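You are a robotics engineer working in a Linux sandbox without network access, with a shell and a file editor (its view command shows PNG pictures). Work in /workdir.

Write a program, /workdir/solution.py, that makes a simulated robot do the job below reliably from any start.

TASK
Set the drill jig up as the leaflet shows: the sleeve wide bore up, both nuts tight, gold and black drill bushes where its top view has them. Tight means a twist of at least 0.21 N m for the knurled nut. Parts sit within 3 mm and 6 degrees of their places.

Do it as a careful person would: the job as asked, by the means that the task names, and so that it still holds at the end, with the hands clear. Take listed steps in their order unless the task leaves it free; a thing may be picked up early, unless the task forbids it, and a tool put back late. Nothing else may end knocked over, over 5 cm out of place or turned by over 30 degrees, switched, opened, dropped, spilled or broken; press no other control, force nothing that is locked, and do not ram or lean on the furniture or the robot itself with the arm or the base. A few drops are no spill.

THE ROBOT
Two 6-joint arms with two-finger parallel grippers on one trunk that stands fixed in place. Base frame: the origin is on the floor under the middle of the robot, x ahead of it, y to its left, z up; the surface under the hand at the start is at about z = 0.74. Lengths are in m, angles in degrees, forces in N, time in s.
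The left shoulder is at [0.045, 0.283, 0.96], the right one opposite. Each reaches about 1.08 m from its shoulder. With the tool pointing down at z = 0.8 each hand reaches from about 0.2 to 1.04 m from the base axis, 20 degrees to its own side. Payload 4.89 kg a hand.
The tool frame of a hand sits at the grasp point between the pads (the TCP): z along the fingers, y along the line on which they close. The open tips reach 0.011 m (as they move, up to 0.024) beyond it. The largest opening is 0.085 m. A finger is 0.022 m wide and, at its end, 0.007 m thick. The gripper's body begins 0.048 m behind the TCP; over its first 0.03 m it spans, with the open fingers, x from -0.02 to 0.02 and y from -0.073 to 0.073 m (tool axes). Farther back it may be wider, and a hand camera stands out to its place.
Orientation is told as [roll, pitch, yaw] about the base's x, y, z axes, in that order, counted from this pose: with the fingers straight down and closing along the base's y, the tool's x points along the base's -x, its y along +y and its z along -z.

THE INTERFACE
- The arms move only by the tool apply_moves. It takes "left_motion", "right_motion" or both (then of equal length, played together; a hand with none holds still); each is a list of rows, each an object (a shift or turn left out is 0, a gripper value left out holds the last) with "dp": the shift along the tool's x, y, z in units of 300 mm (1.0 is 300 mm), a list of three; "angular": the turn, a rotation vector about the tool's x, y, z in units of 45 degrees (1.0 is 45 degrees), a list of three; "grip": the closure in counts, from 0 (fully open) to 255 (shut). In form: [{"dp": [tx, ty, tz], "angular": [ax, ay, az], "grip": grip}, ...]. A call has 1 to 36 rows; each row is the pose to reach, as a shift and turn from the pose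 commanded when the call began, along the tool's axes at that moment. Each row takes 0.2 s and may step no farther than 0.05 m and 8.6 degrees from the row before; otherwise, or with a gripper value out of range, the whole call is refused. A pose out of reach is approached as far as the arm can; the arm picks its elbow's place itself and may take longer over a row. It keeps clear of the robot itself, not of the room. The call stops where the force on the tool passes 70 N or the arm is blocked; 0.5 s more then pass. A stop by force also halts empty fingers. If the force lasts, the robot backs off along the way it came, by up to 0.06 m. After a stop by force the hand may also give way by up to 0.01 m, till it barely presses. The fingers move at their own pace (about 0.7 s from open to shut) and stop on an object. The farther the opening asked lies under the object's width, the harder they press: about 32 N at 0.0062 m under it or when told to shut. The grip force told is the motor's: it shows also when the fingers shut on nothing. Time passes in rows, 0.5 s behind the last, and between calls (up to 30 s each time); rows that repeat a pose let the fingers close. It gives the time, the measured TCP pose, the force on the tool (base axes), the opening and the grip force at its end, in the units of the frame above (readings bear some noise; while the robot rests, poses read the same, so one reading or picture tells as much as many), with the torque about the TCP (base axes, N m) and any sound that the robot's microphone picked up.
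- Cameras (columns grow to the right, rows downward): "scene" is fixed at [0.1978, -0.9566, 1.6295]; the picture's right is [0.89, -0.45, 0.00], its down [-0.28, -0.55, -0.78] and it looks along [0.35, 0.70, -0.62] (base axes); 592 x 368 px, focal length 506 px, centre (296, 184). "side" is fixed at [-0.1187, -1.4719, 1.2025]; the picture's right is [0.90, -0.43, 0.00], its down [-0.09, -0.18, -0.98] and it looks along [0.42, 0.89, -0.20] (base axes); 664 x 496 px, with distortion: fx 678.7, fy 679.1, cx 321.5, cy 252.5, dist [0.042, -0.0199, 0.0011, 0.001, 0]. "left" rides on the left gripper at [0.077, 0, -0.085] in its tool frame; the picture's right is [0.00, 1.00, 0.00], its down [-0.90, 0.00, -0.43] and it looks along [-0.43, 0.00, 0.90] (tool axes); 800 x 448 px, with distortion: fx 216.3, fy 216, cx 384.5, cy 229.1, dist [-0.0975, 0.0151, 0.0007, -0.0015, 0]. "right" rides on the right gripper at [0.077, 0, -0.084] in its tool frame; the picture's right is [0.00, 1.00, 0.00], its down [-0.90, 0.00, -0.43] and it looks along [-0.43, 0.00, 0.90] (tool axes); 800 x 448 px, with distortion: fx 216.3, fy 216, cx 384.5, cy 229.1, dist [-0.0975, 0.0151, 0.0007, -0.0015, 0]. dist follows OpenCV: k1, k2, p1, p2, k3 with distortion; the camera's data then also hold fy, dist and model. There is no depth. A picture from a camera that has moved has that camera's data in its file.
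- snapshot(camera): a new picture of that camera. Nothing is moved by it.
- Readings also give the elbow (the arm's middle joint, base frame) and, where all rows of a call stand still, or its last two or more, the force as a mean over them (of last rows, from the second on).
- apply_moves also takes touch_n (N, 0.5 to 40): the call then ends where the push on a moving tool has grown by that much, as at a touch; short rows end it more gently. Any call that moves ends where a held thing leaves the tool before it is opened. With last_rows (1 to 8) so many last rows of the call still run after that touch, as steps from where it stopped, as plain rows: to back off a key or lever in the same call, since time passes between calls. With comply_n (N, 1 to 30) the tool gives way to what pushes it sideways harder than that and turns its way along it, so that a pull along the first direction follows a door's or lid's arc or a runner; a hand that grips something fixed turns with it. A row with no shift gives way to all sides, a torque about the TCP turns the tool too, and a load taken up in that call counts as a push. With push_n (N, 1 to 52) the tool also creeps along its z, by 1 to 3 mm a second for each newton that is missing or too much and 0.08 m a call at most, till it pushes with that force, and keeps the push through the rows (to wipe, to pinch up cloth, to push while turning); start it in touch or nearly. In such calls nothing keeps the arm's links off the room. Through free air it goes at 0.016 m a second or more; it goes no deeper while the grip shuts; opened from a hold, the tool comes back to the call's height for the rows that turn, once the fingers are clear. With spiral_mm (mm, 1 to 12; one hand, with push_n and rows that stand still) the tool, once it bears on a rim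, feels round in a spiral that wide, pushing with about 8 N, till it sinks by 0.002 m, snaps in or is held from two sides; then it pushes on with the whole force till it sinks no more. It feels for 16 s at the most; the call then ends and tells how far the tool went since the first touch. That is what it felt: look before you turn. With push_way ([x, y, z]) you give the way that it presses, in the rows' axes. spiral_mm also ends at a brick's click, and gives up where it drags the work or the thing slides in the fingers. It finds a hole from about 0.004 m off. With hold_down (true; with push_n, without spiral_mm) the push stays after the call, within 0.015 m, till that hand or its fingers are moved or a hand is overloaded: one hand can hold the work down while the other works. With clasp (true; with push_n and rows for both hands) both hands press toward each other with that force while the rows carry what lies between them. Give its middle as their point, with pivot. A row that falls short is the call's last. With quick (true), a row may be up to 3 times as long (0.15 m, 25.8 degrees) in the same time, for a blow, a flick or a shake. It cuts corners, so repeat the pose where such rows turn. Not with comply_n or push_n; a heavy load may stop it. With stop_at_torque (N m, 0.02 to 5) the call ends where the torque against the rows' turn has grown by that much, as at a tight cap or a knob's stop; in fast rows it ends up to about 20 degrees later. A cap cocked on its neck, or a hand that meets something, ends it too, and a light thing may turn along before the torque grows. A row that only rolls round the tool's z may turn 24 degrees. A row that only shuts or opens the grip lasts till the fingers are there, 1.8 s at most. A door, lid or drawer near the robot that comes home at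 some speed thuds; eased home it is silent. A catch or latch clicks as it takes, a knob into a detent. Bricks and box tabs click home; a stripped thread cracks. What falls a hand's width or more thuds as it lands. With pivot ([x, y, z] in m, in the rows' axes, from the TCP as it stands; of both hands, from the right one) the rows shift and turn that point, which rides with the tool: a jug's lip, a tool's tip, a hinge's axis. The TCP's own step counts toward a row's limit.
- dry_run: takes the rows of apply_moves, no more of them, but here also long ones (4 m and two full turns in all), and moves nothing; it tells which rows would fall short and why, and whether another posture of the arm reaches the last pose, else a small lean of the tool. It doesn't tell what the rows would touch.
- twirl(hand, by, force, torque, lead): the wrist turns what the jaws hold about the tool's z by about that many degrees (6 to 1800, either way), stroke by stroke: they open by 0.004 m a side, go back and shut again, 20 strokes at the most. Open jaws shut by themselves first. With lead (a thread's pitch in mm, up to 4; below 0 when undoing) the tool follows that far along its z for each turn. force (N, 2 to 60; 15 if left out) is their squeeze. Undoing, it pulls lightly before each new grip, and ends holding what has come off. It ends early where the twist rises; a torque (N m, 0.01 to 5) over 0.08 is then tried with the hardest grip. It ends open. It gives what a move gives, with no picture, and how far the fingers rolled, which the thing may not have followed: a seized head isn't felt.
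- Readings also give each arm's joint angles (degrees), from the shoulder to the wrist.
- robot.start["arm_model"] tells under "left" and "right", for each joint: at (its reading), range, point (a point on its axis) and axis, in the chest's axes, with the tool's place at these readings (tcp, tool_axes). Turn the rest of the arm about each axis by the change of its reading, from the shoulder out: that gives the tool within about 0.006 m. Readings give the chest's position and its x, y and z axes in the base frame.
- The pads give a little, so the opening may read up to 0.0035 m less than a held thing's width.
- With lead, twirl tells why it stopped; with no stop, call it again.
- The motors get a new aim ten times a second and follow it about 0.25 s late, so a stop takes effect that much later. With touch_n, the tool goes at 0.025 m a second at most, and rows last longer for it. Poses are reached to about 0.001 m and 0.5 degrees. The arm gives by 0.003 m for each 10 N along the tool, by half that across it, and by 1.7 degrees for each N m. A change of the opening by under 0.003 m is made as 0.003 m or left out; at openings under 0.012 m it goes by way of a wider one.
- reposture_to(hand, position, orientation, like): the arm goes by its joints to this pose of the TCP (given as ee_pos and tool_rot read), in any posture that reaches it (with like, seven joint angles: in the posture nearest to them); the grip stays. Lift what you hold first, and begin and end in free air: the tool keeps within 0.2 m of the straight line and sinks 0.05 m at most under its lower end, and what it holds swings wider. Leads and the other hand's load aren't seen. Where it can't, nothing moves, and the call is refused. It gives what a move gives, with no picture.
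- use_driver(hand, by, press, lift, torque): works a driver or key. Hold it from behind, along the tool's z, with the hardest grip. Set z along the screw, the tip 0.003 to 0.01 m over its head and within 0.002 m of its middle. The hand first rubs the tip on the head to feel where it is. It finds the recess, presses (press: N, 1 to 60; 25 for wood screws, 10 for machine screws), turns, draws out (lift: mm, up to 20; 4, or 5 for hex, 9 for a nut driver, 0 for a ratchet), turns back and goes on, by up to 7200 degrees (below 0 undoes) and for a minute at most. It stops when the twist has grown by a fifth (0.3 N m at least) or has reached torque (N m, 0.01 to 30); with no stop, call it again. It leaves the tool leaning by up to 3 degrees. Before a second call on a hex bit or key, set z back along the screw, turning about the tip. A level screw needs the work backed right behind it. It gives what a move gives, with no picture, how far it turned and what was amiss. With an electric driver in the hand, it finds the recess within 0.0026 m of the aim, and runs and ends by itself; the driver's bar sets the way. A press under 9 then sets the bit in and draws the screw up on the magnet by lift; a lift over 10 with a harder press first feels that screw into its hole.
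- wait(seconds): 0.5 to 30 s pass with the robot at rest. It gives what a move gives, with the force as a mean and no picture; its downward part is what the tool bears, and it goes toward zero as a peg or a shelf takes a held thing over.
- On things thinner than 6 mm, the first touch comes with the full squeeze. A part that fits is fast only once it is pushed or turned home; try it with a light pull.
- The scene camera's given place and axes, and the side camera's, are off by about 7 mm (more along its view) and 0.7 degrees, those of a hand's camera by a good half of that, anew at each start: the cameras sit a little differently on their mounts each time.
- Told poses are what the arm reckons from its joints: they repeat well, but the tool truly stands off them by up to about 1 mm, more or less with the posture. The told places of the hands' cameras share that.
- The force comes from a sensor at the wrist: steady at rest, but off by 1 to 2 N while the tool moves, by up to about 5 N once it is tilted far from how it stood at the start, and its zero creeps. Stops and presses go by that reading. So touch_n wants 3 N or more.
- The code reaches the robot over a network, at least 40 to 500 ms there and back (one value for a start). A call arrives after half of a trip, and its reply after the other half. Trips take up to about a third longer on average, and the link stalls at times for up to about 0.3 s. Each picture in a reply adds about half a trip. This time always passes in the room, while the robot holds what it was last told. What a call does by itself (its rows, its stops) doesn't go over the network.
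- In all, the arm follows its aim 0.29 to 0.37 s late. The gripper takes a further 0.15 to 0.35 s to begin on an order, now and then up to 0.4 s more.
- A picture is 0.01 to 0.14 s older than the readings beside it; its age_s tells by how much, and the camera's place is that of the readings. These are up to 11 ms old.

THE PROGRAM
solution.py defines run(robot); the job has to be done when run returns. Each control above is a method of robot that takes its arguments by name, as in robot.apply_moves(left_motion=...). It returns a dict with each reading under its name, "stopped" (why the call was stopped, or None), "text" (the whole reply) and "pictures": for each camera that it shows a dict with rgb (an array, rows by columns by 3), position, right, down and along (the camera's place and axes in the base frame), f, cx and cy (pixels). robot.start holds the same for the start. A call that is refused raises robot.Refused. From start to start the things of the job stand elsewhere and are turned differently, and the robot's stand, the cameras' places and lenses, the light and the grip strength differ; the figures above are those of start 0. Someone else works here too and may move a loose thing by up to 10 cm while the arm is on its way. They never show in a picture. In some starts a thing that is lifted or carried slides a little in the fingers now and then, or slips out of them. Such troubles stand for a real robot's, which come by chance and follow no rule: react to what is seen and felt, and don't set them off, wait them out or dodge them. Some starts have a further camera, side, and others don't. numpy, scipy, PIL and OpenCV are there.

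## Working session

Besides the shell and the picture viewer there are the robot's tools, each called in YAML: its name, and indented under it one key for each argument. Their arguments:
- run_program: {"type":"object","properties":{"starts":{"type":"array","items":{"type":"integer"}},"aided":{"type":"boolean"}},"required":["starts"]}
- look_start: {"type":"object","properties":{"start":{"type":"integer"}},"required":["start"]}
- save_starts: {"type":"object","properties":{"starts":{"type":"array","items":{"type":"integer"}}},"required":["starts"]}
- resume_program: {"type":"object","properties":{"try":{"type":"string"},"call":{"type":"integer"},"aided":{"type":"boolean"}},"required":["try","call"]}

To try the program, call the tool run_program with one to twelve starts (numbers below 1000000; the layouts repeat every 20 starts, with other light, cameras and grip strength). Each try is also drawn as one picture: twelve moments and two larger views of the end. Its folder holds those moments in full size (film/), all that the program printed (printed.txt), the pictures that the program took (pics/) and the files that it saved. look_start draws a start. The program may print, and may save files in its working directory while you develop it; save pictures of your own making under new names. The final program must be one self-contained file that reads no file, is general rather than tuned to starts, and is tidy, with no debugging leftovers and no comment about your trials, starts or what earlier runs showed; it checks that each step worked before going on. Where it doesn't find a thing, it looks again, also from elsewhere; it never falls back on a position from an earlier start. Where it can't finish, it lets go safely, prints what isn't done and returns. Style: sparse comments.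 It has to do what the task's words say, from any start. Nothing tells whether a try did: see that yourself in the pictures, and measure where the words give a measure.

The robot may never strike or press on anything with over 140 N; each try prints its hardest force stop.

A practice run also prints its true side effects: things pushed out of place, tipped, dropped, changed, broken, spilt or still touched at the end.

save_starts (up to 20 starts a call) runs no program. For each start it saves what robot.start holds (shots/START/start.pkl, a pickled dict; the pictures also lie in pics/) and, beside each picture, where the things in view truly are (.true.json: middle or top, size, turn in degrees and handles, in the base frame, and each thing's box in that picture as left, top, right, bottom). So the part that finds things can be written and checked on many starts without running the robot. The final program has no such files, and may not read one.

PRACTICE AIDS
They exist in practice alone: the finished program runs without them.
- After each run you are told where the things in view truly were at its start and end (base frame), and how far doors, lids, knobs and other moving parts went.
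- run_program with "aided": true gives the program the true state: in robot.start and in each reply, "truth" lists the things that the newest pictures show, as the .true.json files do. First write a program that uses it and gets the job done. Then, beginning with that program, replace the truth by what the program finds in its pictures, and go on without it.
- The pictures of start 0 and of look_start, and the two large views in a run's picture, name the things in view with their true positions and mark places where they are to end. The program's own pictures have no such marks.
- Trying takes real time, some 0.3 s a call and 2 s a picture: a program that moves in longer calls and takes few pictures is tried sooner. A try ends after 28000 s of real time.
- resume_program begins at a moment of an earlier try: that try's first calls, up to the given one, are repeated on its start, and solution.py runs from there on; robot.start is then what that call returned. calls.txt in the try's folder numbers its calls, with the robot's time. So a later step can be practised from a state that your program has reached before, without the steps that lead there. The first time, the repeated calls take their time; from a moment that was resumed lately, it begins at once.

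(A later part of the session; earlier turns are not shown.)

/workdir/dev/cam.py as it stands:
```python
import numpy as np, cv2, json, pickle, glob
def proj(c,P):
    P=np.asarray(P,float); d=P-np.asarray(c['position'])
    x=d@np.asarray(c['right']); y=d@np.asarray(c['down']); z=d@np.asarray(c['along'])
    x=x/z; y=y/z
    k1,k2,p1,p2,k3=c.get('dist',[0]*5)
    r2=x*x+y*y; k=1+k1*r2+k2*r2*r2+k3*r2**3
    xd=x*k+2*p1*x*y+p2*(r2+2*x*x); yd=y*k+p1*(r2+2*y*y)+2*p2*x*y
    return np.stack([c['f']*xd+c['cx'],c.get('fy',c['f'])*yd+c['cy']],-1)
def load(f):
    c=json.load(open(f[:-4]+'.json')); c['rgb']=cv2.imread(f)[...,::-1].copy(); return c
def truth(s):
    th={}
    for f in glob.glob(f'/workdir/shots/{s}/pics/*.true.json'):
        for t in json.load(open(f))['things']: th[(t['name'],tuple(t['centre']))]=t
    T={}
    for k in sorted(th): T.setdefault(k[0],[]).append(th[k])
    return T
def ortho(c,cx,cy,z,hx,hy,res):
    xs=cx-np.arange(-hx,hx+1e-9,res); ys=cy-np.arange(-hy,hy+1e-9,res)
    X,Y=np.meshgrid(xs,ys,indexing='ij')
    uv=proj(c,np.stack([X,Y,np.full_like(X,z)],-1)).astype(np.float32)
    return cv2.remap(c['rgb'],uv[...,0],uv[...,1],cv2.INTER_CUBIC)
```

View /workdir/dev/m.png

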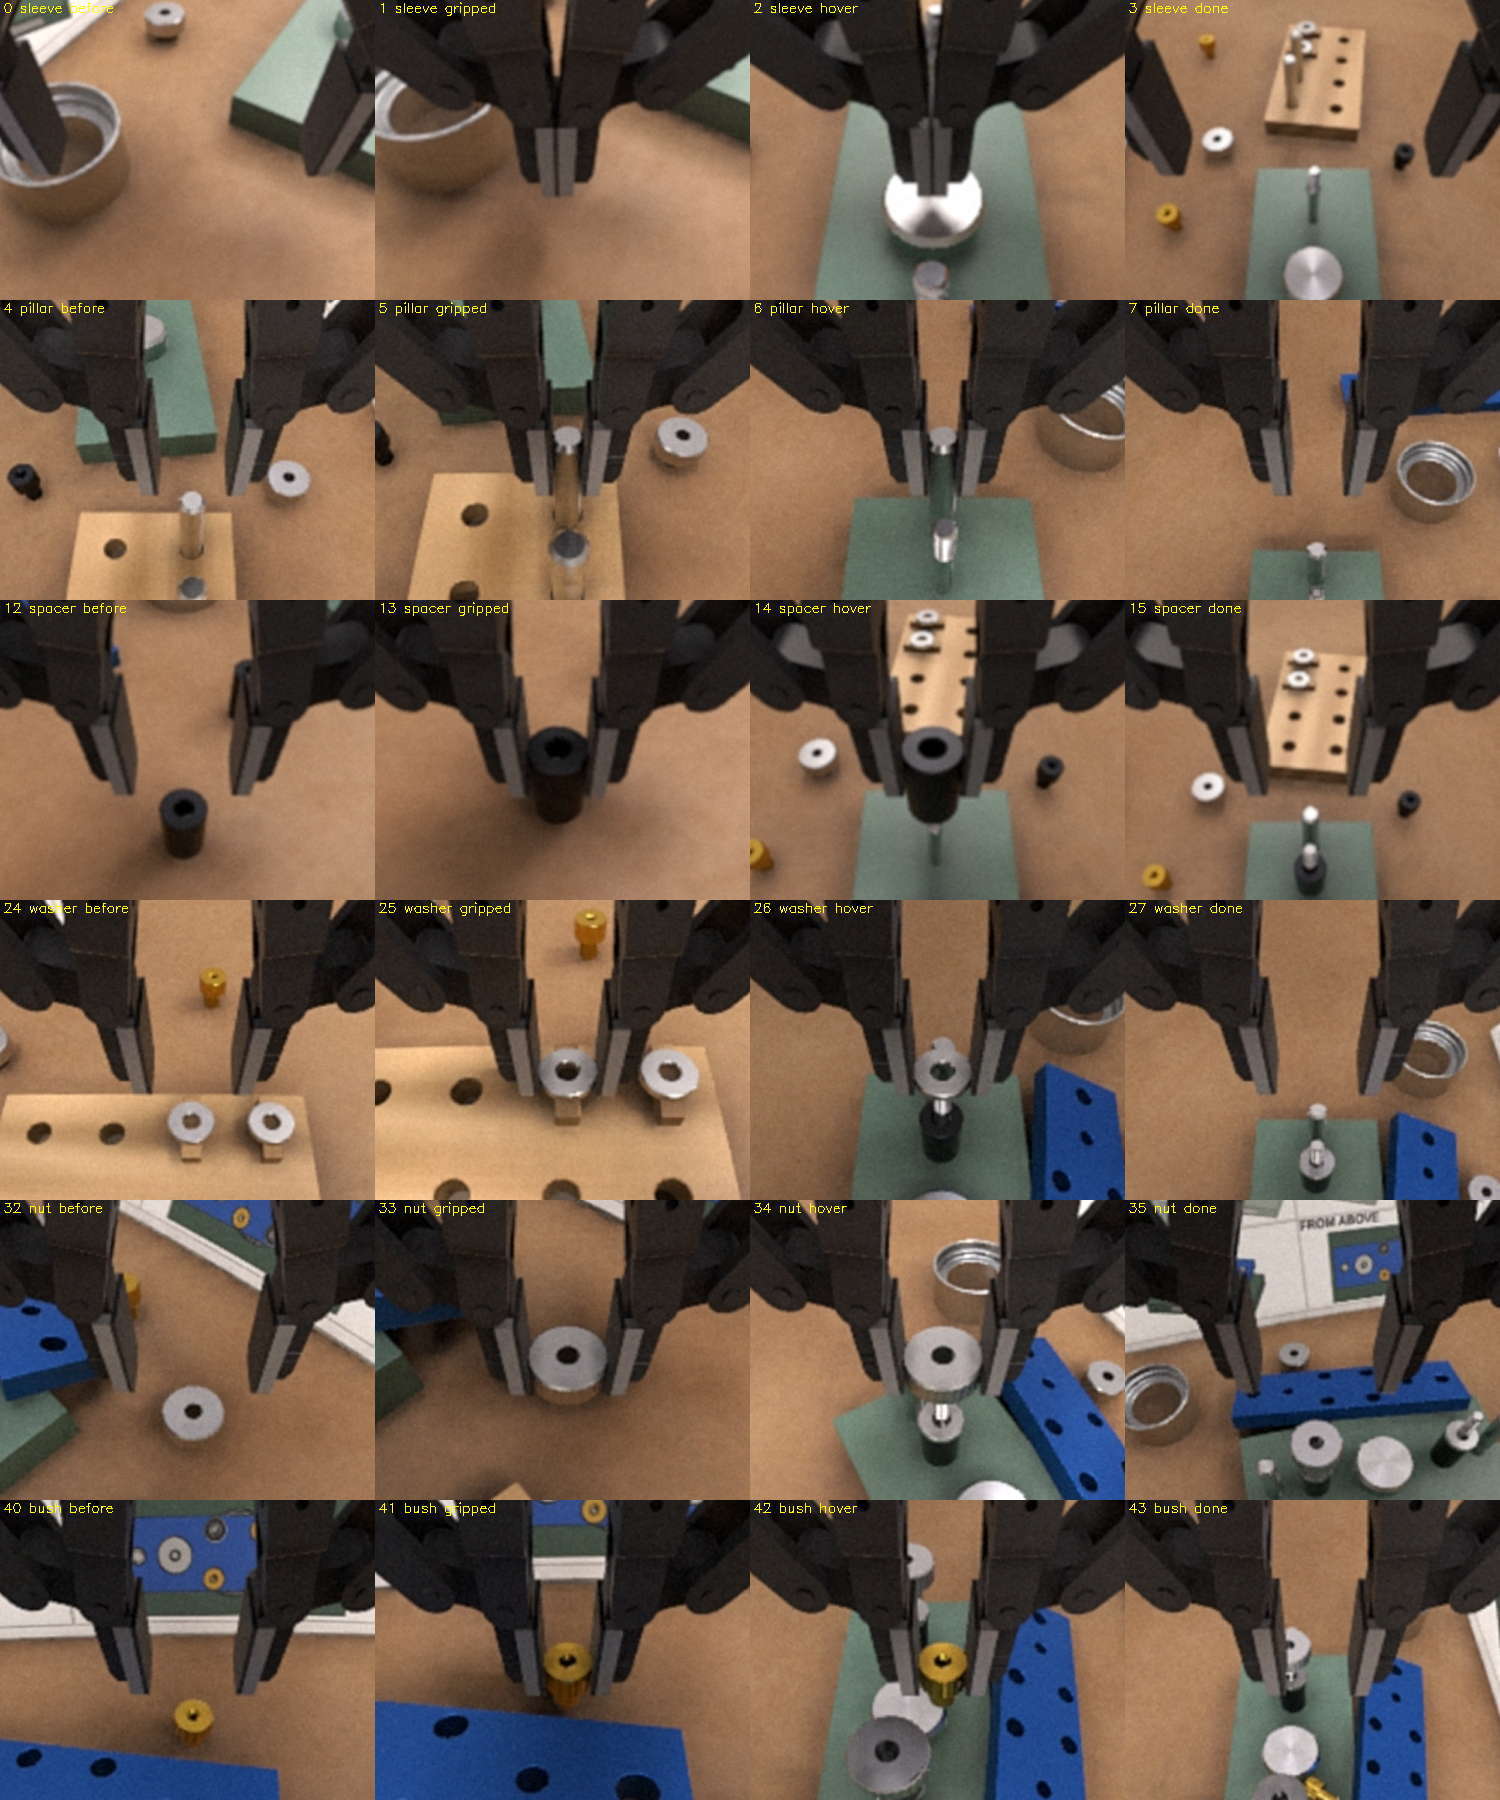

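```bash
mkdir -p /workdir/src && cd /workdir/src && cat > a_shapes.py <<'E'
"""Sets the drill jig up as its leaflet shows, guided by the two hand cameras and by touch."""
from functools import cached_property
from itertools import product

import cv2
import numpy as np
from scipy.ndimage import gaussian_filter1d, maximum_filter
from scipy.optimize import least_squares
from scipy.spatial.transform import Rotation

MM = 0.001
UP = np.array([0.0, 0.0, 1.0])
norm = np.linalg.norm


class Trouble(Exception):
    """A step that did not work and may be tried again."""


class Unfinished(Exception):
    """The job can't be taken any further."""


def turn(vector):
    return cv2.Rodrigues(np.asarray(vector, float))[0]


def unit(v):
    return v / np.maximum(norm(v, axis=-1, keepdims=True), 1e-12)


def ramp(x, low, high):
    return np.clip((x - low) / (high - low), 0, 1)


def grid(xs, ys, z):
    x, y = np.meshgrid(xs, ys, indexing='ij')
    return np.stack([x, y, np.zeros_like(x) + z], -1)


def compass(count):
    angle = np.arange(count) * 2 * np.pi / count
    return np.stack([np.cos(angle), np.sin(angle), 0 * angle], 1)


# ---------------------------------------------------------------- shapes

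class Solid:
    """A box, or a round bar or tube along z. Sizes are given in mm."""

    def __init__(self, width, bottom, top, bore=0, at=(0, 0)):
        self.round = np.isscalar(width)
        self.half = np.r_[np.broadcast_to(width, 2), top - bottom] * MM / 2
        self.centre = np.r_[at, (bottom + top) / 2] * MM
        self.bore = bore * MM / 2

    def distance(self, points):
        x, y, z = np.moveaxis(np.abs(points - self.centre), -1, 0)
        if self.round:
            radius = np.hypot(x, y)
            x, y = radius - self.half[0], (self.bore - radius if self.bore else radius - 1)
        else:
            x, y = x - self.half[0], y - self.half[1]
        z = z - self.half[2]
        outside = np.sqrt(np.maximum(x, 0) ** 2 + np.maximum(y, 0) ** 2 + np.maximum(z, 0) ** 2)
        return outside + np.minimum(np.maximum(np.maximum(x, y), z), 0)

    def skin(self, step):
        """Points on the faces of the box round this solid."""
        axes = [np.linspace(-1, 1, int(np.ceil(2 * h / step)) + 1) for h in self.half]
        points = np.stack(np.meshgrid(*axes), -1).reshape(-1, 3)
        return self.centre + self.half * points[np.abs(points).max(1) == 1]

    def walls(self):
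        """Convex point sets that cover the sides."""
        if self.round:
            return [self.centre + self.half * np.vstack([compass(20) + UP, compass(20) - UP])]
        corners = np.array(list(product((-1, 1), repeat=3)))
        return [self.centre + self.half * corners[corners[:, i] == s] for i in (0, 1) for s in (-1, 1)]


class Kind:
    """A sort of thing. Its first solid is the one that is gripped; its origin is at half its height."""

    def __init__(self, name, material, height, solids, circles=(), tips=None, two_way=False):
        self.name, self.material, self.solids, self.two_way = name, material, solids, two_way
        self.half = height * MM / 2
        for solid in solids:
            solid.centre[2] -= self.half
        self.body = solids[0]
        self.width = 2 * self.body.half[1]
        self.reach = max(norm(np.abs(s.centre) + s.half) for s in solids)
        self.circles = [(np.array([x, y, z]) * MM - self.half * UP, d * MM / 2) for x, y, z, d in circles]
        self.tips = None if tips is None else tips * MM - self.half

    def distance(self, points):
        return np.min([solid.distance(points) for solid in self.solids], 0)

    @cached_property
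    def surface(self):
        """Evenly spread points, their normals and the area that each stands for."""
        step = MM if self.body.round else 2 * MM
        box = np.r_[self.body.half[:2], self.half]
        points = np.stack(np.meshgrid(*[np.arange(step / 2 - h, h, step) for h in box]), -1).reshape(-1, 3)
        depth = self.distance(points)
        points = points[(depth <= 0) & (depth > -step)]
        count = min(len(points), 900)
        area = len(points) * (step / MM) ** 2 / count
        points = points[np.random.default_rng(0).permutation(len(points))[:count]]
        normals = unit(np.stack([self.distance(points + e) - self.distance(points - e) for e in np.eye(3) * 1e-4], 1))
        return points - self.distance(points)[:, None] * normals, normals, area

    @cached_property
    def outline(self):
        """Points on the edges seen from above, their normals and the number of their edge."""
        edges = []
        for centre, radius in self.circles:
            ways = compass(int(np.clip(radius / MM * 3, 14, 48)))
            edges.append((centre + radius * ways, ways))
        if not self.body.round:
            along = np.linspace(-0.92, 0.92, 20)[:, None]
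            sides = [(self.body.centre + self.body.half * (way + UP + along * np.cross(UP, way)), way + 0 * along)
                     for way in compass(4)]
            edges.append(tuple(np.vstack(part) for part in zip(*sides)))
        number = np.concatenate([np.full(len(points), i) for i, (points, _) in enumerate(edges)])
        return np.vstack([e[0] for e in edges]), np.vstack([e[1] for e in edges]), number

    def rests(self):
        """The ways it can rest on a level top, in groups: its axes and the height of its origin."""
        ends = [np.eye(3)] if self.two_way else [np.eye(3), turn([np.pi, 0, 0])]
        groups = [[(axes, self.half)] for axes in ends]
        if self.half > 5 * MM:
            ways = compass(16)[:8 if self.two_way else 16]
            groups.append([(turn(way * np.pi / 2), self.width / 2) for way in ways])
        return groups


STUD, PILLAR_HOLE, BUSH_HOLE, BASE_TOP, STUD_TOP, BOSS_TOP = 52, 83, 19, 24, 89, 41
SIGNS = (-1, 1)
BASE = Kind('base', 'green', BASE_TOP,
            [Solid((210, 100), 0, BASE_TOP), Solid(46, BASE_TOP, BOSS_TOP)]
            + [Solid(8, BASE_TOP, STUD_TOP, at=(s * STUD, 0)) for s in SIGNS],
            [(s * PILLAR_HOLE, 0, BASE_TOP, 12.4) for s in SIGNS] + [(s * STUD, 0, STUD_TOP, 6.2) for s in SIGNS])
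HOLDER = Kind('holder', 'wood', 20,
              [Solid((170, 95), 0, 20)] + [Solid((6, 30), 20, 28, at=(u, 23.5)) for u in (22, 62)],
              [(u, -22.5, 20, 13.4) for u in (-60, -20, 20, 60)])
PLATE = Kind('plate', 'blue', 14, [Solid((198, 58), 0, 14)],
             [(s * PILLAR_HOLE, 0, 14, 12.5) for s in SIGNS] + [(s * STUD, 0, 14, 9.6) for s in SIGNS]
             + [(s * BUSH_HOLE, t * BUSH_HOLE, 14, 12.2) for s in SIGNS for t in SIGNS], tips=3, two_way=True)
SLEEVE = Kind('sleeve', 'steel', 35, [Solid(68, 0, 35, 60), Solid(68, 0, 20, 46.6)], [(0, 0, 35, 67)], tips=10)
PILLAR = Kind('pillar', 'steel', 68, [Solid(12, 0, 68)], [(0, 0, 68, 9.2)], tips=46, two_way=True)
SPACER = Kind('spacer', 'black', 35, [Solid(22, 0, 35, 10)], [(0, 0, 35, 21.5), (0, 0, 35, 10)], tips=15, two_way=True)
WASHER = Kind('washer', 'steel', 4, [Solid(23, 0, 4, 9)], [(0, 0, 4, 22.5), (0, 0, 4, 9)], tips=-1.5, two_way=True)
NUT = Kind('nut', 'steel', 19, [Solid(30, 7, 19, 8), Solid(18, 0, 12, 8)], [(0, 0, 19, 29), (0, 0, 19, 8)], tips=7)
GOLD_BUSH, BLACK_BUSH = (
    Kind(colour + ' bush', colour, 26, [Solid(19, 14, 26, 6), Solid(12, 0, 20, 6)], [(0, 0, 26, 18), (0, 0, 26, 6)],
         tips=15.5) for colour in ('gold', 'black'))
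LEAFLET = Kind('leaflet', 'paper', 4, [Solid((300, 420), 0, 4, at=(150, 0))])
LEAFLET_LEAN = np.radians(62)


class Thing:
    def __init__(self, kind, centre, axes):
        self.kind, self.centre, self.axes = kind, np.array(centre, float), np.array(axes, float)
        self.lost = False

    def world(self, points):
        return points @ self.axes.T + self.centre

    def local(self, points):
        return (points - self.centre) @ self.axes

    def distance(self, points):
        return self.kind.distance(self.local(points))

    def moved(self, change):
        return Thing(self.kind, self.centre + change[:3], turn(change[3:]) @ self.axes)

    def adopt(self, other):
        self.centre, self.axes, self.lost = other.centre, other.axes, False
        if self.kind.two_way and self.axes[2, 2] < 0:
            self.axes = self.axes * [1, -1, -1]

    def near(self, other, margin=0.0):
        return norm(self.centre - other.centre) < self.kind.reach + other.kind.reach + margin

    @property
    def tilt(self):
        return np.degrees(np.arccos(np.clip(self.axes[2, 2], -1, 1)))

    @property
    def skin(self):
        return self.world(self.kind.surface[0])

E
cat > b_vision.py <<'E'

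# ---------------------------------------------------------------- pictures

LENS_SPREAD = np.array([0.004] * 3 + [0.008] * 3 + [0.012, 1.5, 1.5, 0.003])


def tip_reach(width):
    """How far the fingertips stand beyond the TCP at this opening."""
    return np.sqrt(0.0575 ** 2 - (width / 2 - 0.0055) ** 2) - 0.033


class View:
    """A hand camera's picture. The lens holds that camera's corrections: place, turn, f, centre, k1."""

    def __init__(self, picture, lens, tool, width, table):
        self.rgb = np.asarray(picture['rgb'], np.float32)
        self.lens, self.tool = lens, tool
        self.mount = np.array(picture['position'], float)
        u, _, vt = np.linalg.svd(np.stack([picture['right'], picture['down'], picture['along']], 1))
        self.mount_axes = u @ vt
        self.focal = np.array([picture['f'], picture.get('fy', picture['f'])])
        self.middle = np.array([picture['cx'], picture['cy']])
        self.dist = np.array(picture.get('dist', [0] * 5), float)
        self.clear = self.mask(self.past_fingers(width))
        self.maps = self.materials(table)

    def pose(self, lens=None):
        lens = self.lens if lens is None else lens
        return self.mount + self.mount_axes @ lens[:3], self.mount_axes @ turn(lens[3:6])

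    def project(self, points, lens=None):
        lens = self.lens if lens is None else lens
        eye, axes = self.pose(lens)
        x, y, z = np.moveaxis((points - eye) @ axes, -1, 0)
        z = np.maximum(z, np.hypot(x, y) / 3 + 1e-9)
        x, y = x / z, y / z
        k1, k2, p1, p2, k3 = self.dist
        r2 = x * x + y * y
        k = 1 + r2 * (k1 + lens[9] + r2 * (k2 + r2 * k3))
        bent = np.stack([x * k + 2 * p1 * x * y + p2 * (r2 + 2 * x * x),
                         y * k + 2 * p2 * x * y + p1 * (r2 + 2 * y * y)], -1)
        return bent * (self.focal * (1 + lens[6])) + (self.middle + lens[7:9])

    @staticmethod
    def pixels(image, places):
        flat = places.reshape(-1, places.shape[-2], 2).astype(np.float32)
        values = cv2.remap(image, flat, None, cv2.INTER_LINEAR)
        return values.reshape(places.shape[:-1] + image.shape[2:])

    def sample(self, image, points):
        return self.pixels(image, self.project(points))

    @cached_property
    def sights(self):
        """The lines of sight of every other pixel, in the camera's axes."""
        rows, columns = self.rgb.shape[:2]
        places = grid(np.arange(0.5, rows, 2), np.arange(0.5, columns, 2), 0)[..., 1::-1]
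        matrix = np.eye(3)
        matrix[:2] = np.c_[np.diag(self.focal * (1 + self.lens[6])), self.middle + self.lens[7:9]]
        flat = cv2.undistortPoints(places.reshape(-1, 1, 2).copy(), matrix, self.dist).reshape(places.shape)
        return np.dstack([flat, np.ones(flat.shape[:2])])

    def hits(self, origin, axes):
        """Where the lines of sight meet the plane z = 0 of a frame, in that frame; far off if they don't."""
        eye, own = self.pose()
        start, ways = (eye - origin) @ axes, self.sights @ own.T @ axes
        length = -start[2] / np.where(ways[..., 2] * start[2] < -1e-9, ways[..., 2], -1e-6 * start[2])
        return start + length[..., None] * ways

    def mask(self, coarse):
        return cv2.resize(coarse.astype(np.float32), self.rgb.shape[1::-1])

    def past_fingers(self, width):
        tcp, axes = self.tool
        free = norm(self.sights[..., :2], axis=-1) < 1.6
        for face in (0.012, -0.012):
            y, z, _ = np.moveaxis(self.hits(tcp + face * axes[:, 0], np.roll(axes, -1, 1)), -1, 0)
            inside = np.minimum(width / 2 - 0.003, 0.012 + (z + 0.075) * 0.55)
            free &= (z > tip_reach(width) + 0.004) | ((np.abs(y) < inside) & (z > -0.042))
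        return free

    def materials(self, table):
        """For each material a map from -1 to 1, by colour against the bare table in the same picture."""
        smooth = cv2.GaussianBlur(self.rgb, (0, 0), 0.7)
        bare = table.bare()
        seen = self.sample(self.clear, bare) > 0.99
        white = np.median(self.sample(smooth, bare)[seen], 0) if seen.sum() > 20 else np.median(smooth, (0, 1))
        red, light, blue = np.moveaxis(np.log((smooth + 8) / (white + 8)), -1, 0)
        u, v = red - light, blue - light
        grey = ramp(0.81 * v - 0.58 * u, 0.09, 0.29) * ramp(np.abs(0.81 * u + 0.58 * v + 0.01), 0.2, 0.1) \
            * ramp(v, 0.65, 0.5)
        plain = ramp(np.hypot(u, v), 0.25, 0.13)
        maps = {'green': ramp(-0.81 * u - 0.58 * v, 0.06, 0.16) * ramp(-u, 0.15, 0.3) * ramp(v, 0.5, 0.35),
                'blue': ramp(v - u, 0.75, 1.15),
                'gold': ramp(-v - 0.6 * u, 0.15, 0.38) * ramp(v, 0, -0.15),
                'steel': grey * ramp(light, -0.95, -0.45),
                'black': np.maximum(ramp(light, -0.65, -1.2), grey * ramp(light, 0.05, -0.35)) * ramp(v, 0.7, 0.5),
                'paper': grey * ramp(light, -0.3, 0),
                'table': plain * ramp(light, -1.1, -0.7)}
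        maps = {name: 2 * value - 1 for name, value in maps.items()}
        maps['wood'] = np.clip(light, -1, 0.8) * plain - 0.4 * (1 - plain)
        return {name: (value * self.clear).astype(np.float32) for name, value in maps.items()}

    def in_sight(self, points, things):
        """Which of the points no thing hides from the camera."""
        ways = unit(self.pose()[0] - points)
        free = np.ones(len(points), bool)
        for thing in things:
            start = norm(points - thing.centre, axis=1).max() + thing.kind.reach
            steps = np.arange(0.002, min(start, 0.12), 0.003)[:, None, None]
            free &= thing.distance(points + steps * ways).min(0) > -0.0003
        return free

    def edges(self, points, normals, face, reach):
        """The strongest change of colour within reach (pixels) of each edge point, along its normal."""
        places = self.project(points)
        along = unit(self.project(points + 1e-4 * np.cross(face, normals)) - places)
        across = along[:, ::-1] * [1, -1]
        offsets = np.arange(-reach - 3, reach + 3.01, 0.25)
        line = places[:, None] + offsets[:, None] * across[:, None]
        profile = np.mean([self.pixels(self.rgb, line + s * along[:, None]) for s in (-1, 0, 1)], 0)
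        slope = 4 * norm(gaussian_filter1d(profile, 3.0, axis=1, order=1), axis=2)
        best, rows = slope[:, 12:-12].argmax(1) + 12, np.arange(len(points))
        before, peak, after = (slope[rows, best + i] for i in (-1, 0, 1))
        offset = offsets[best] + 0.125 * np.clip((before - after) / np.minimum(before - 2 * peak + after, -1e-6), -2, 2)
        good = (peak > 4) & (peak >= before) & (peak >= after) & (self.pixels(self.clear, line).min(1) > 0.5)
        return places + offset[:, None] * across, across, good


def fit_edges(thing, views, spread, reaches, others=(), frame=np.eye(3), calibrate=False):
    """Moves a thing's outline onto the edges in the views. Returns it with the share of edges that agree.

    spread: how far it may shift along and turn about the frame's axes. calibrate: also fits the views' lens."""
    points, normals, number = thing.kind.outline
    lens, count = views[0].lens, number.max() + 1
    scale = np.r_[spread, np.full(count, 0.3 * MM), LENS_SPREAD * calibrate]
    free = scale > 0
    start = np.r_[np.zeros(6 + count), lens]

    def unpack(x):
        full = start.copy()
        full[free] = x * scale[free]
        placed = thing.moved(np.r_[frame @ full[:3], frame @ full[3:6]])
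        return placed, placed.world(points + full[6 + number, None] * normals), full[-len(lens):]

    def misfit(x):
        _, edge, trial = unpack(x)
        gaps = [np.sum((view.project(edge[good], trial if calibrate else None) - places) * across, 1)
                for view, places, across, good in found]
        return np.concatenate(gaps + [0.3 * x])

    x = start[free] / scale[free]
    for reach in reaches:
        placed, edge, _ = unpack(x)
        found, expected = [], 0
        for view in views:
            places, across, good = view.edges(edge, normals @ placed.axes.T, placed.axes[:, 2], reach)
            shown = view.in_sight(edge + MM * placed.axes[:, 2], [placed, *others])
            shown &= view.sample(view.clear, edge) > 0.99
            found.append((view, places[good & shown], across[good & shown], good & shown))
            expected += shown.sum()
        x = least_squares(misfit, x, loss='cauchy', f_scale=max(0.35, reach / 5), max_nfev=15).x
        if calibrate:
            lens[:] = unpack(x)[2]
    return unpack(x)[0], np.sum(np.abs(misfit(x)[:-len(x)]) < 0.8) / max(expected, 8)


def top_down(views, images, points):
    """The views' mean of their images at these points, and how many views see each."""
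    total = count = 0
    for view, image in zip(views, images):
        places = view.project(points)
        total, count = total + view.pixels(image, places), count + view.pixels(view.clear, places)
    return total / np.maximum(count, 1).reshape(count.shape + (1,) * (total.ndim - count.ndim)), count


def find_slab(kind, views, low, high, level):
    """Where the top of a flat, oblong thing best fits the views, and how well."""
    step = 2.5 * MM
    points = grid(*[np.arange(a - 0.11, b + 0.11, step) for a, b in zip(low, high)], level + 2 * kind.half)
    image, _ = top_down(views, [view.maps[kind.material] for view in views], points)
    cells = grid(*[np.arange(-52, 53) * step] * 2, 0)
    best = (-np.inf, None)
    for yaw in np.radians(np.arange(0, 360 if kind is HOLDER else 180, 4)):
        axes = turn(yaw * UP)
        local = cells @ axes
        rim = (np.abs(local) - kind.body.half)[..., :2].max(-1)
        inside, band = rim < 0, (rim > 0) & (rim < 0.012)
        kernel = inside / inside.sum() - band / band.sum()
        if kind is HOLDER:
            holes = np.any([norm((local - c)[..., :2], axis=-1) < 0.8 * r for c, r in kind.circles], 0)
            kernel += inside / inside.sum() - holes / holes.sum()
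        score = cv2.filter2D(image, -1, kernel, borderType=cv2.BORDER_CONSTANT)[44:-44, 44:-44]
        at = np.unravel_index(score.argmax(), score.shape)
        if score[at] > best[0]:
            best = (score[at], Thing(kind, points[44:, 44:][at] - kind.half * UP, axes))
    return best[1], best[0]


class Match:
    """How much of its material the views show where a thing is supposed to be."""

    def __init__(self, thing, views, others):
        self.thing, self.views, self.others = thing, views, others
        points, normals, area = thing.kind.surface
        places, normals = thing.world(points), normals @ thing.axes.T
        near = [thing] + [other for other in others if other.near(thing, 0.04)]
        self.samples, self.area = [], 1e-6
        for view in views:
            ways = unit(view.pose()[0] - places)
            facing = np.sum(normals * ways, 1)
            weight = area * np.maximum(facing, 0) * ways[:, 2] ** 2
            if thing.kind.material == 'steel':
                # Steel looks grey only where it mirrors something above the table.
                weight *= ramp(2 * facing * normals[:, 2] - ways[:, 2], -0.1, 0.3)
            use = np.flatnonzero((weight > 0) & (view.sample(view.clear, places) > 0.5))
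            if len(use):
                use = use[view.in_sight(places[use] + 0.5 * MM * normals[use], near)]
            if len(use):
                self.samples.append((view, points[use], weight[use]))
                self.area += weight[use].sum()

    def evidence(self, things, maps=None):
        total = np.zeros(len(things))
        for view, points, weight in self.samples:
            image = (view.maps if maps is None else maps[view])[self.thing.kind.material]
            total += view.sample(image, np.stack([thing.world(points) for thing in things])) @ weight
        return total

    def quality(self, maps=None):
        return self.evidence([self.thing], maps)[0] / self.area

    def climb(self, moves, maps=None, floor=-np.inf):
        """The best fit that these moves, and fractions of them, lead to."""
        thing, size = self.thing, 1.0
        for _ in range(40):
            trials = [thing] + [thing.moved(sign * size * move) for move in moves for sign in SIGNS]
            for trial in trials[1:]:
                trial.centre[2] += max(0, floor - trial.skin[:, 2].min()) if floor > 0 else 0
            best = self.evidence(trials, maps).argmax()
            thing, size = trials[best], size if best else size / 2
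            if size < 0.1:
                break
        return Match(thing, self.views, self.others)


def moves_of(thing, free):
    """Small changes of pose: those on a level top, or all."""
    angle = min(0.2, 0.005 / thing.kind.reach)
    shifts = np.eye(6)[:3 if free else 2] * 0.003
    if free:
        axes = thing.axes.T[:2 if thing.kind.body.round else 3]
    else:
        axes = [] if thing.kind.body.round and abs(thing.axes[2, 2]) > 0.9 else [UP]
    return [*shifts, *(np.r_[0, 0, 0, angle * axis] for axis in axes)]

E
cat > ../dev/mk.sh <<'E'
#!/bin/sh
cd /workdir/src && cat [a-y]_*.py > /workdir/dev/sol.py
E
chmod +x ../dev/mk.sh; cd ../dev; cat > t1.py <<'E'
import pickle,sys,time
from sol import *
from cam import truth
R0=np.diag([-1.,1,-1])
class Tab:
    def __init__(s,b): s.b=b
    def bare(s): return grid(np.linspace(s.b[0]-.2,s.b[0]+.15,20),np.linspace(s.b[1]-.55,s.b[1]+.55,50),.74)
def mkview(r,lens,tab):
    side,p=list(r['pictures'].items())[0]; rep=r['rep']
    tool=(np.array(rep[side+'_ee_pos']),Rotation.from_euler('xyz',rep[side+'_tool_rot'],degrees=True).as_matrix()@R0)
    v=View(p,lens[side],tool,rep[side+'_width'],tab); v.side=side; return v
def load(s):
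    T=truth(s); log=pickle.load(open(f'../runs/006_start{s}/log.pkl','rb'))
    b=T['drill jig base'][0]['centre'] if 'drill jig base' in T else {6:(0.437,0.06),15:(0.537,-0.04)}[s]
    return T,log,b
if __name__=='__main__':
  for s in (6,12,13,15,16,17):
    T,log,b=load(s); lens={'left':np.zeros(10),'right':np.zeros(10)}
    t0=time.time(); V=[(t,mkview(r,lens,Tab(b))) for t,r in log if t in('survey','cal')]; t1=time.time()
    base,sc=find_slab(BASE,[v for t,v in V if t=='survey'],(.3,-.3),(.9,.3),.74); t2=time.time()
    print(s,b[:2],np.round(base.centre,4),round(sc,2),round(t1-t0,1),round(t2-t1,1))
    for side in('right','left'):
        vs=[v for t,v in V if v.side==side]; vs=vs[2:]
        f,sh=fit_edges(base,vs,[.01,.01,.005,0,0,.05],(7,5,3,2,1.5),calibrate=True)
        tz=[r[side+'_ee_pos'] for t,r in log if t=='touch'][side=='left']
        print('  ',side,np.round((f.centre-[b[0],b[1],.752])*1e3,2),round(np.degrees(np.arctan2(f.axes[1,0],f.axes[0,0])),2),round(sh,2),'touch',round((tz[2]-.0242-.781)*1e3,2),np.round(lens[side]/LENS_SPREAD,2),round(time.time()-t2,1))
    if s==16:
        ims=[]
        for i in (2,4,10):
            v=V[i][1]; m=v.maps; f=lambda a,b,c:((np.dstack([m[a],m[b],m[c]])+1)*127).astype(np.uint8)
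            ims.append(np.hstack([(v.rgb*(.5+.5*v.clear[...,None])+[0,0,60]*(1-v.clear[...,None])).astype(np.uint8),f('gold','steel','black'),f('wood','green','blue')]))
        cv2.imwrite('m.png',cv2.resize(np.vstack(ims)[...,::-1],None,fx=.8,fy=.8,interpolation=cv2.INTER_AREA))
E
./mk.sh; python3 t1.py
```

```text
6 (0.437, 0.06) [0.435  0.0575 0.752 ] 1.36 0.8 0.3
   right [ 0.34  0.46 -0.63] 90.04 0.93 touch -0.4 [-0.85 -0.34 -0.42  0.72 -0.24  0.42 -0.03 -1.09 -1.11  0.16] 0.4
   left [-1.23 -0.25 -1.18] 89.95 0.92 touch -0.6 [ 0.13 -0.45  0.66  0.28  0.71 -0.17 -0.21 -0.59 -1.5   0.3 ] 0.7
12 [0.637, -0.04] [ 0.64  -0.04   0.752] 1.28 0.8 0.3
   right [-0.69 -0.43 33.37] 90.0 0.95 touch -0.2 [-0.91  2.94 -9.14  1.06  0.65 -0.34 -0.29 -0.63 -1.2   0.24] 0.4
   left [ 0.04 -0.16  0.8 ] 89.9 0.96 touch 0.5 [-0.29 -0.89 -1.92  0.48  0.08 -0.4  -0.16 -0.53 -1.05  0.16] 0.8
13 [0.687, 0.11] [0.6825 0.11   0.752 ] 1.24 0.5 0.3
   right [-0.97  0.3   0.87] 90.02 0.95 touch -0.1 [-0.59  1.98 -2.73  0.46 -0.73  0.06  0.09 -1.16 -0.77  0.02] 0.4
   left [0.22 0.18 2.27] 89.99 0.93 touch 0.0 [-0.03  0.21  0.66 -0.88  0.17  0.16 -0.11 -0.26 -0.4  -0.29] 0.7
15 (0.537, -0.04) [ 0.535 -0.04   0.752] 1.34 0.4 0.3
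   right [0.02 0.49 0.5 ] 89.97 0.93 touch -0.1 [-0.29 -0.93 -0.53  0.16 -0.15  0.04  0.07 -0.69 -0.87  0.26] 0.4
   left [ 0.39 -0.24  5.93] 89.98 0.94 touch 0.6 [ 0.48  0.9  -0.6   0.16 -0.78 -0.71 -0.25 -0.63 -1.1  -0.07] 0.7
16 [0.587, 0.11] [0.585 0.11  0.752] 1.25 0.5 0.3
   right [-0.23 -0.04  7.67] 90.07 0.93 touch -0.4 [ 0.62  0.18 -0.09  0.09  0.14  0.79 -0.33 -0.76 -0.67  0.49] 0.4
   left [ 0.11  0.48 -1.99] 89.84 0.93 touch 0.4 [-0.78 -0.46 -1.39  1.63 -0.13 -0.02 -0.38 -0.65 -1.86  1.01] 0.9
17 [0.687, 0.01] [0.6875 0.0125 0.752 ] 1.37 0.5 0.3
   right [ 0.98 -1.45  0.19] 89.95 0.94 touch 0.3 [-0.61 -0.72  0.04  0.95 -1.13 -0.77 -0.16 -0.85 -1.47  0.08] 0.4
   left [-0.1   0.25 -1.54] 89.96 0.94 touch -0.1 [ 0.35  0.36 -0.29  1.43  0.13  0.07 -0.01 -0.91 -1.51  0.71] 0.7
```

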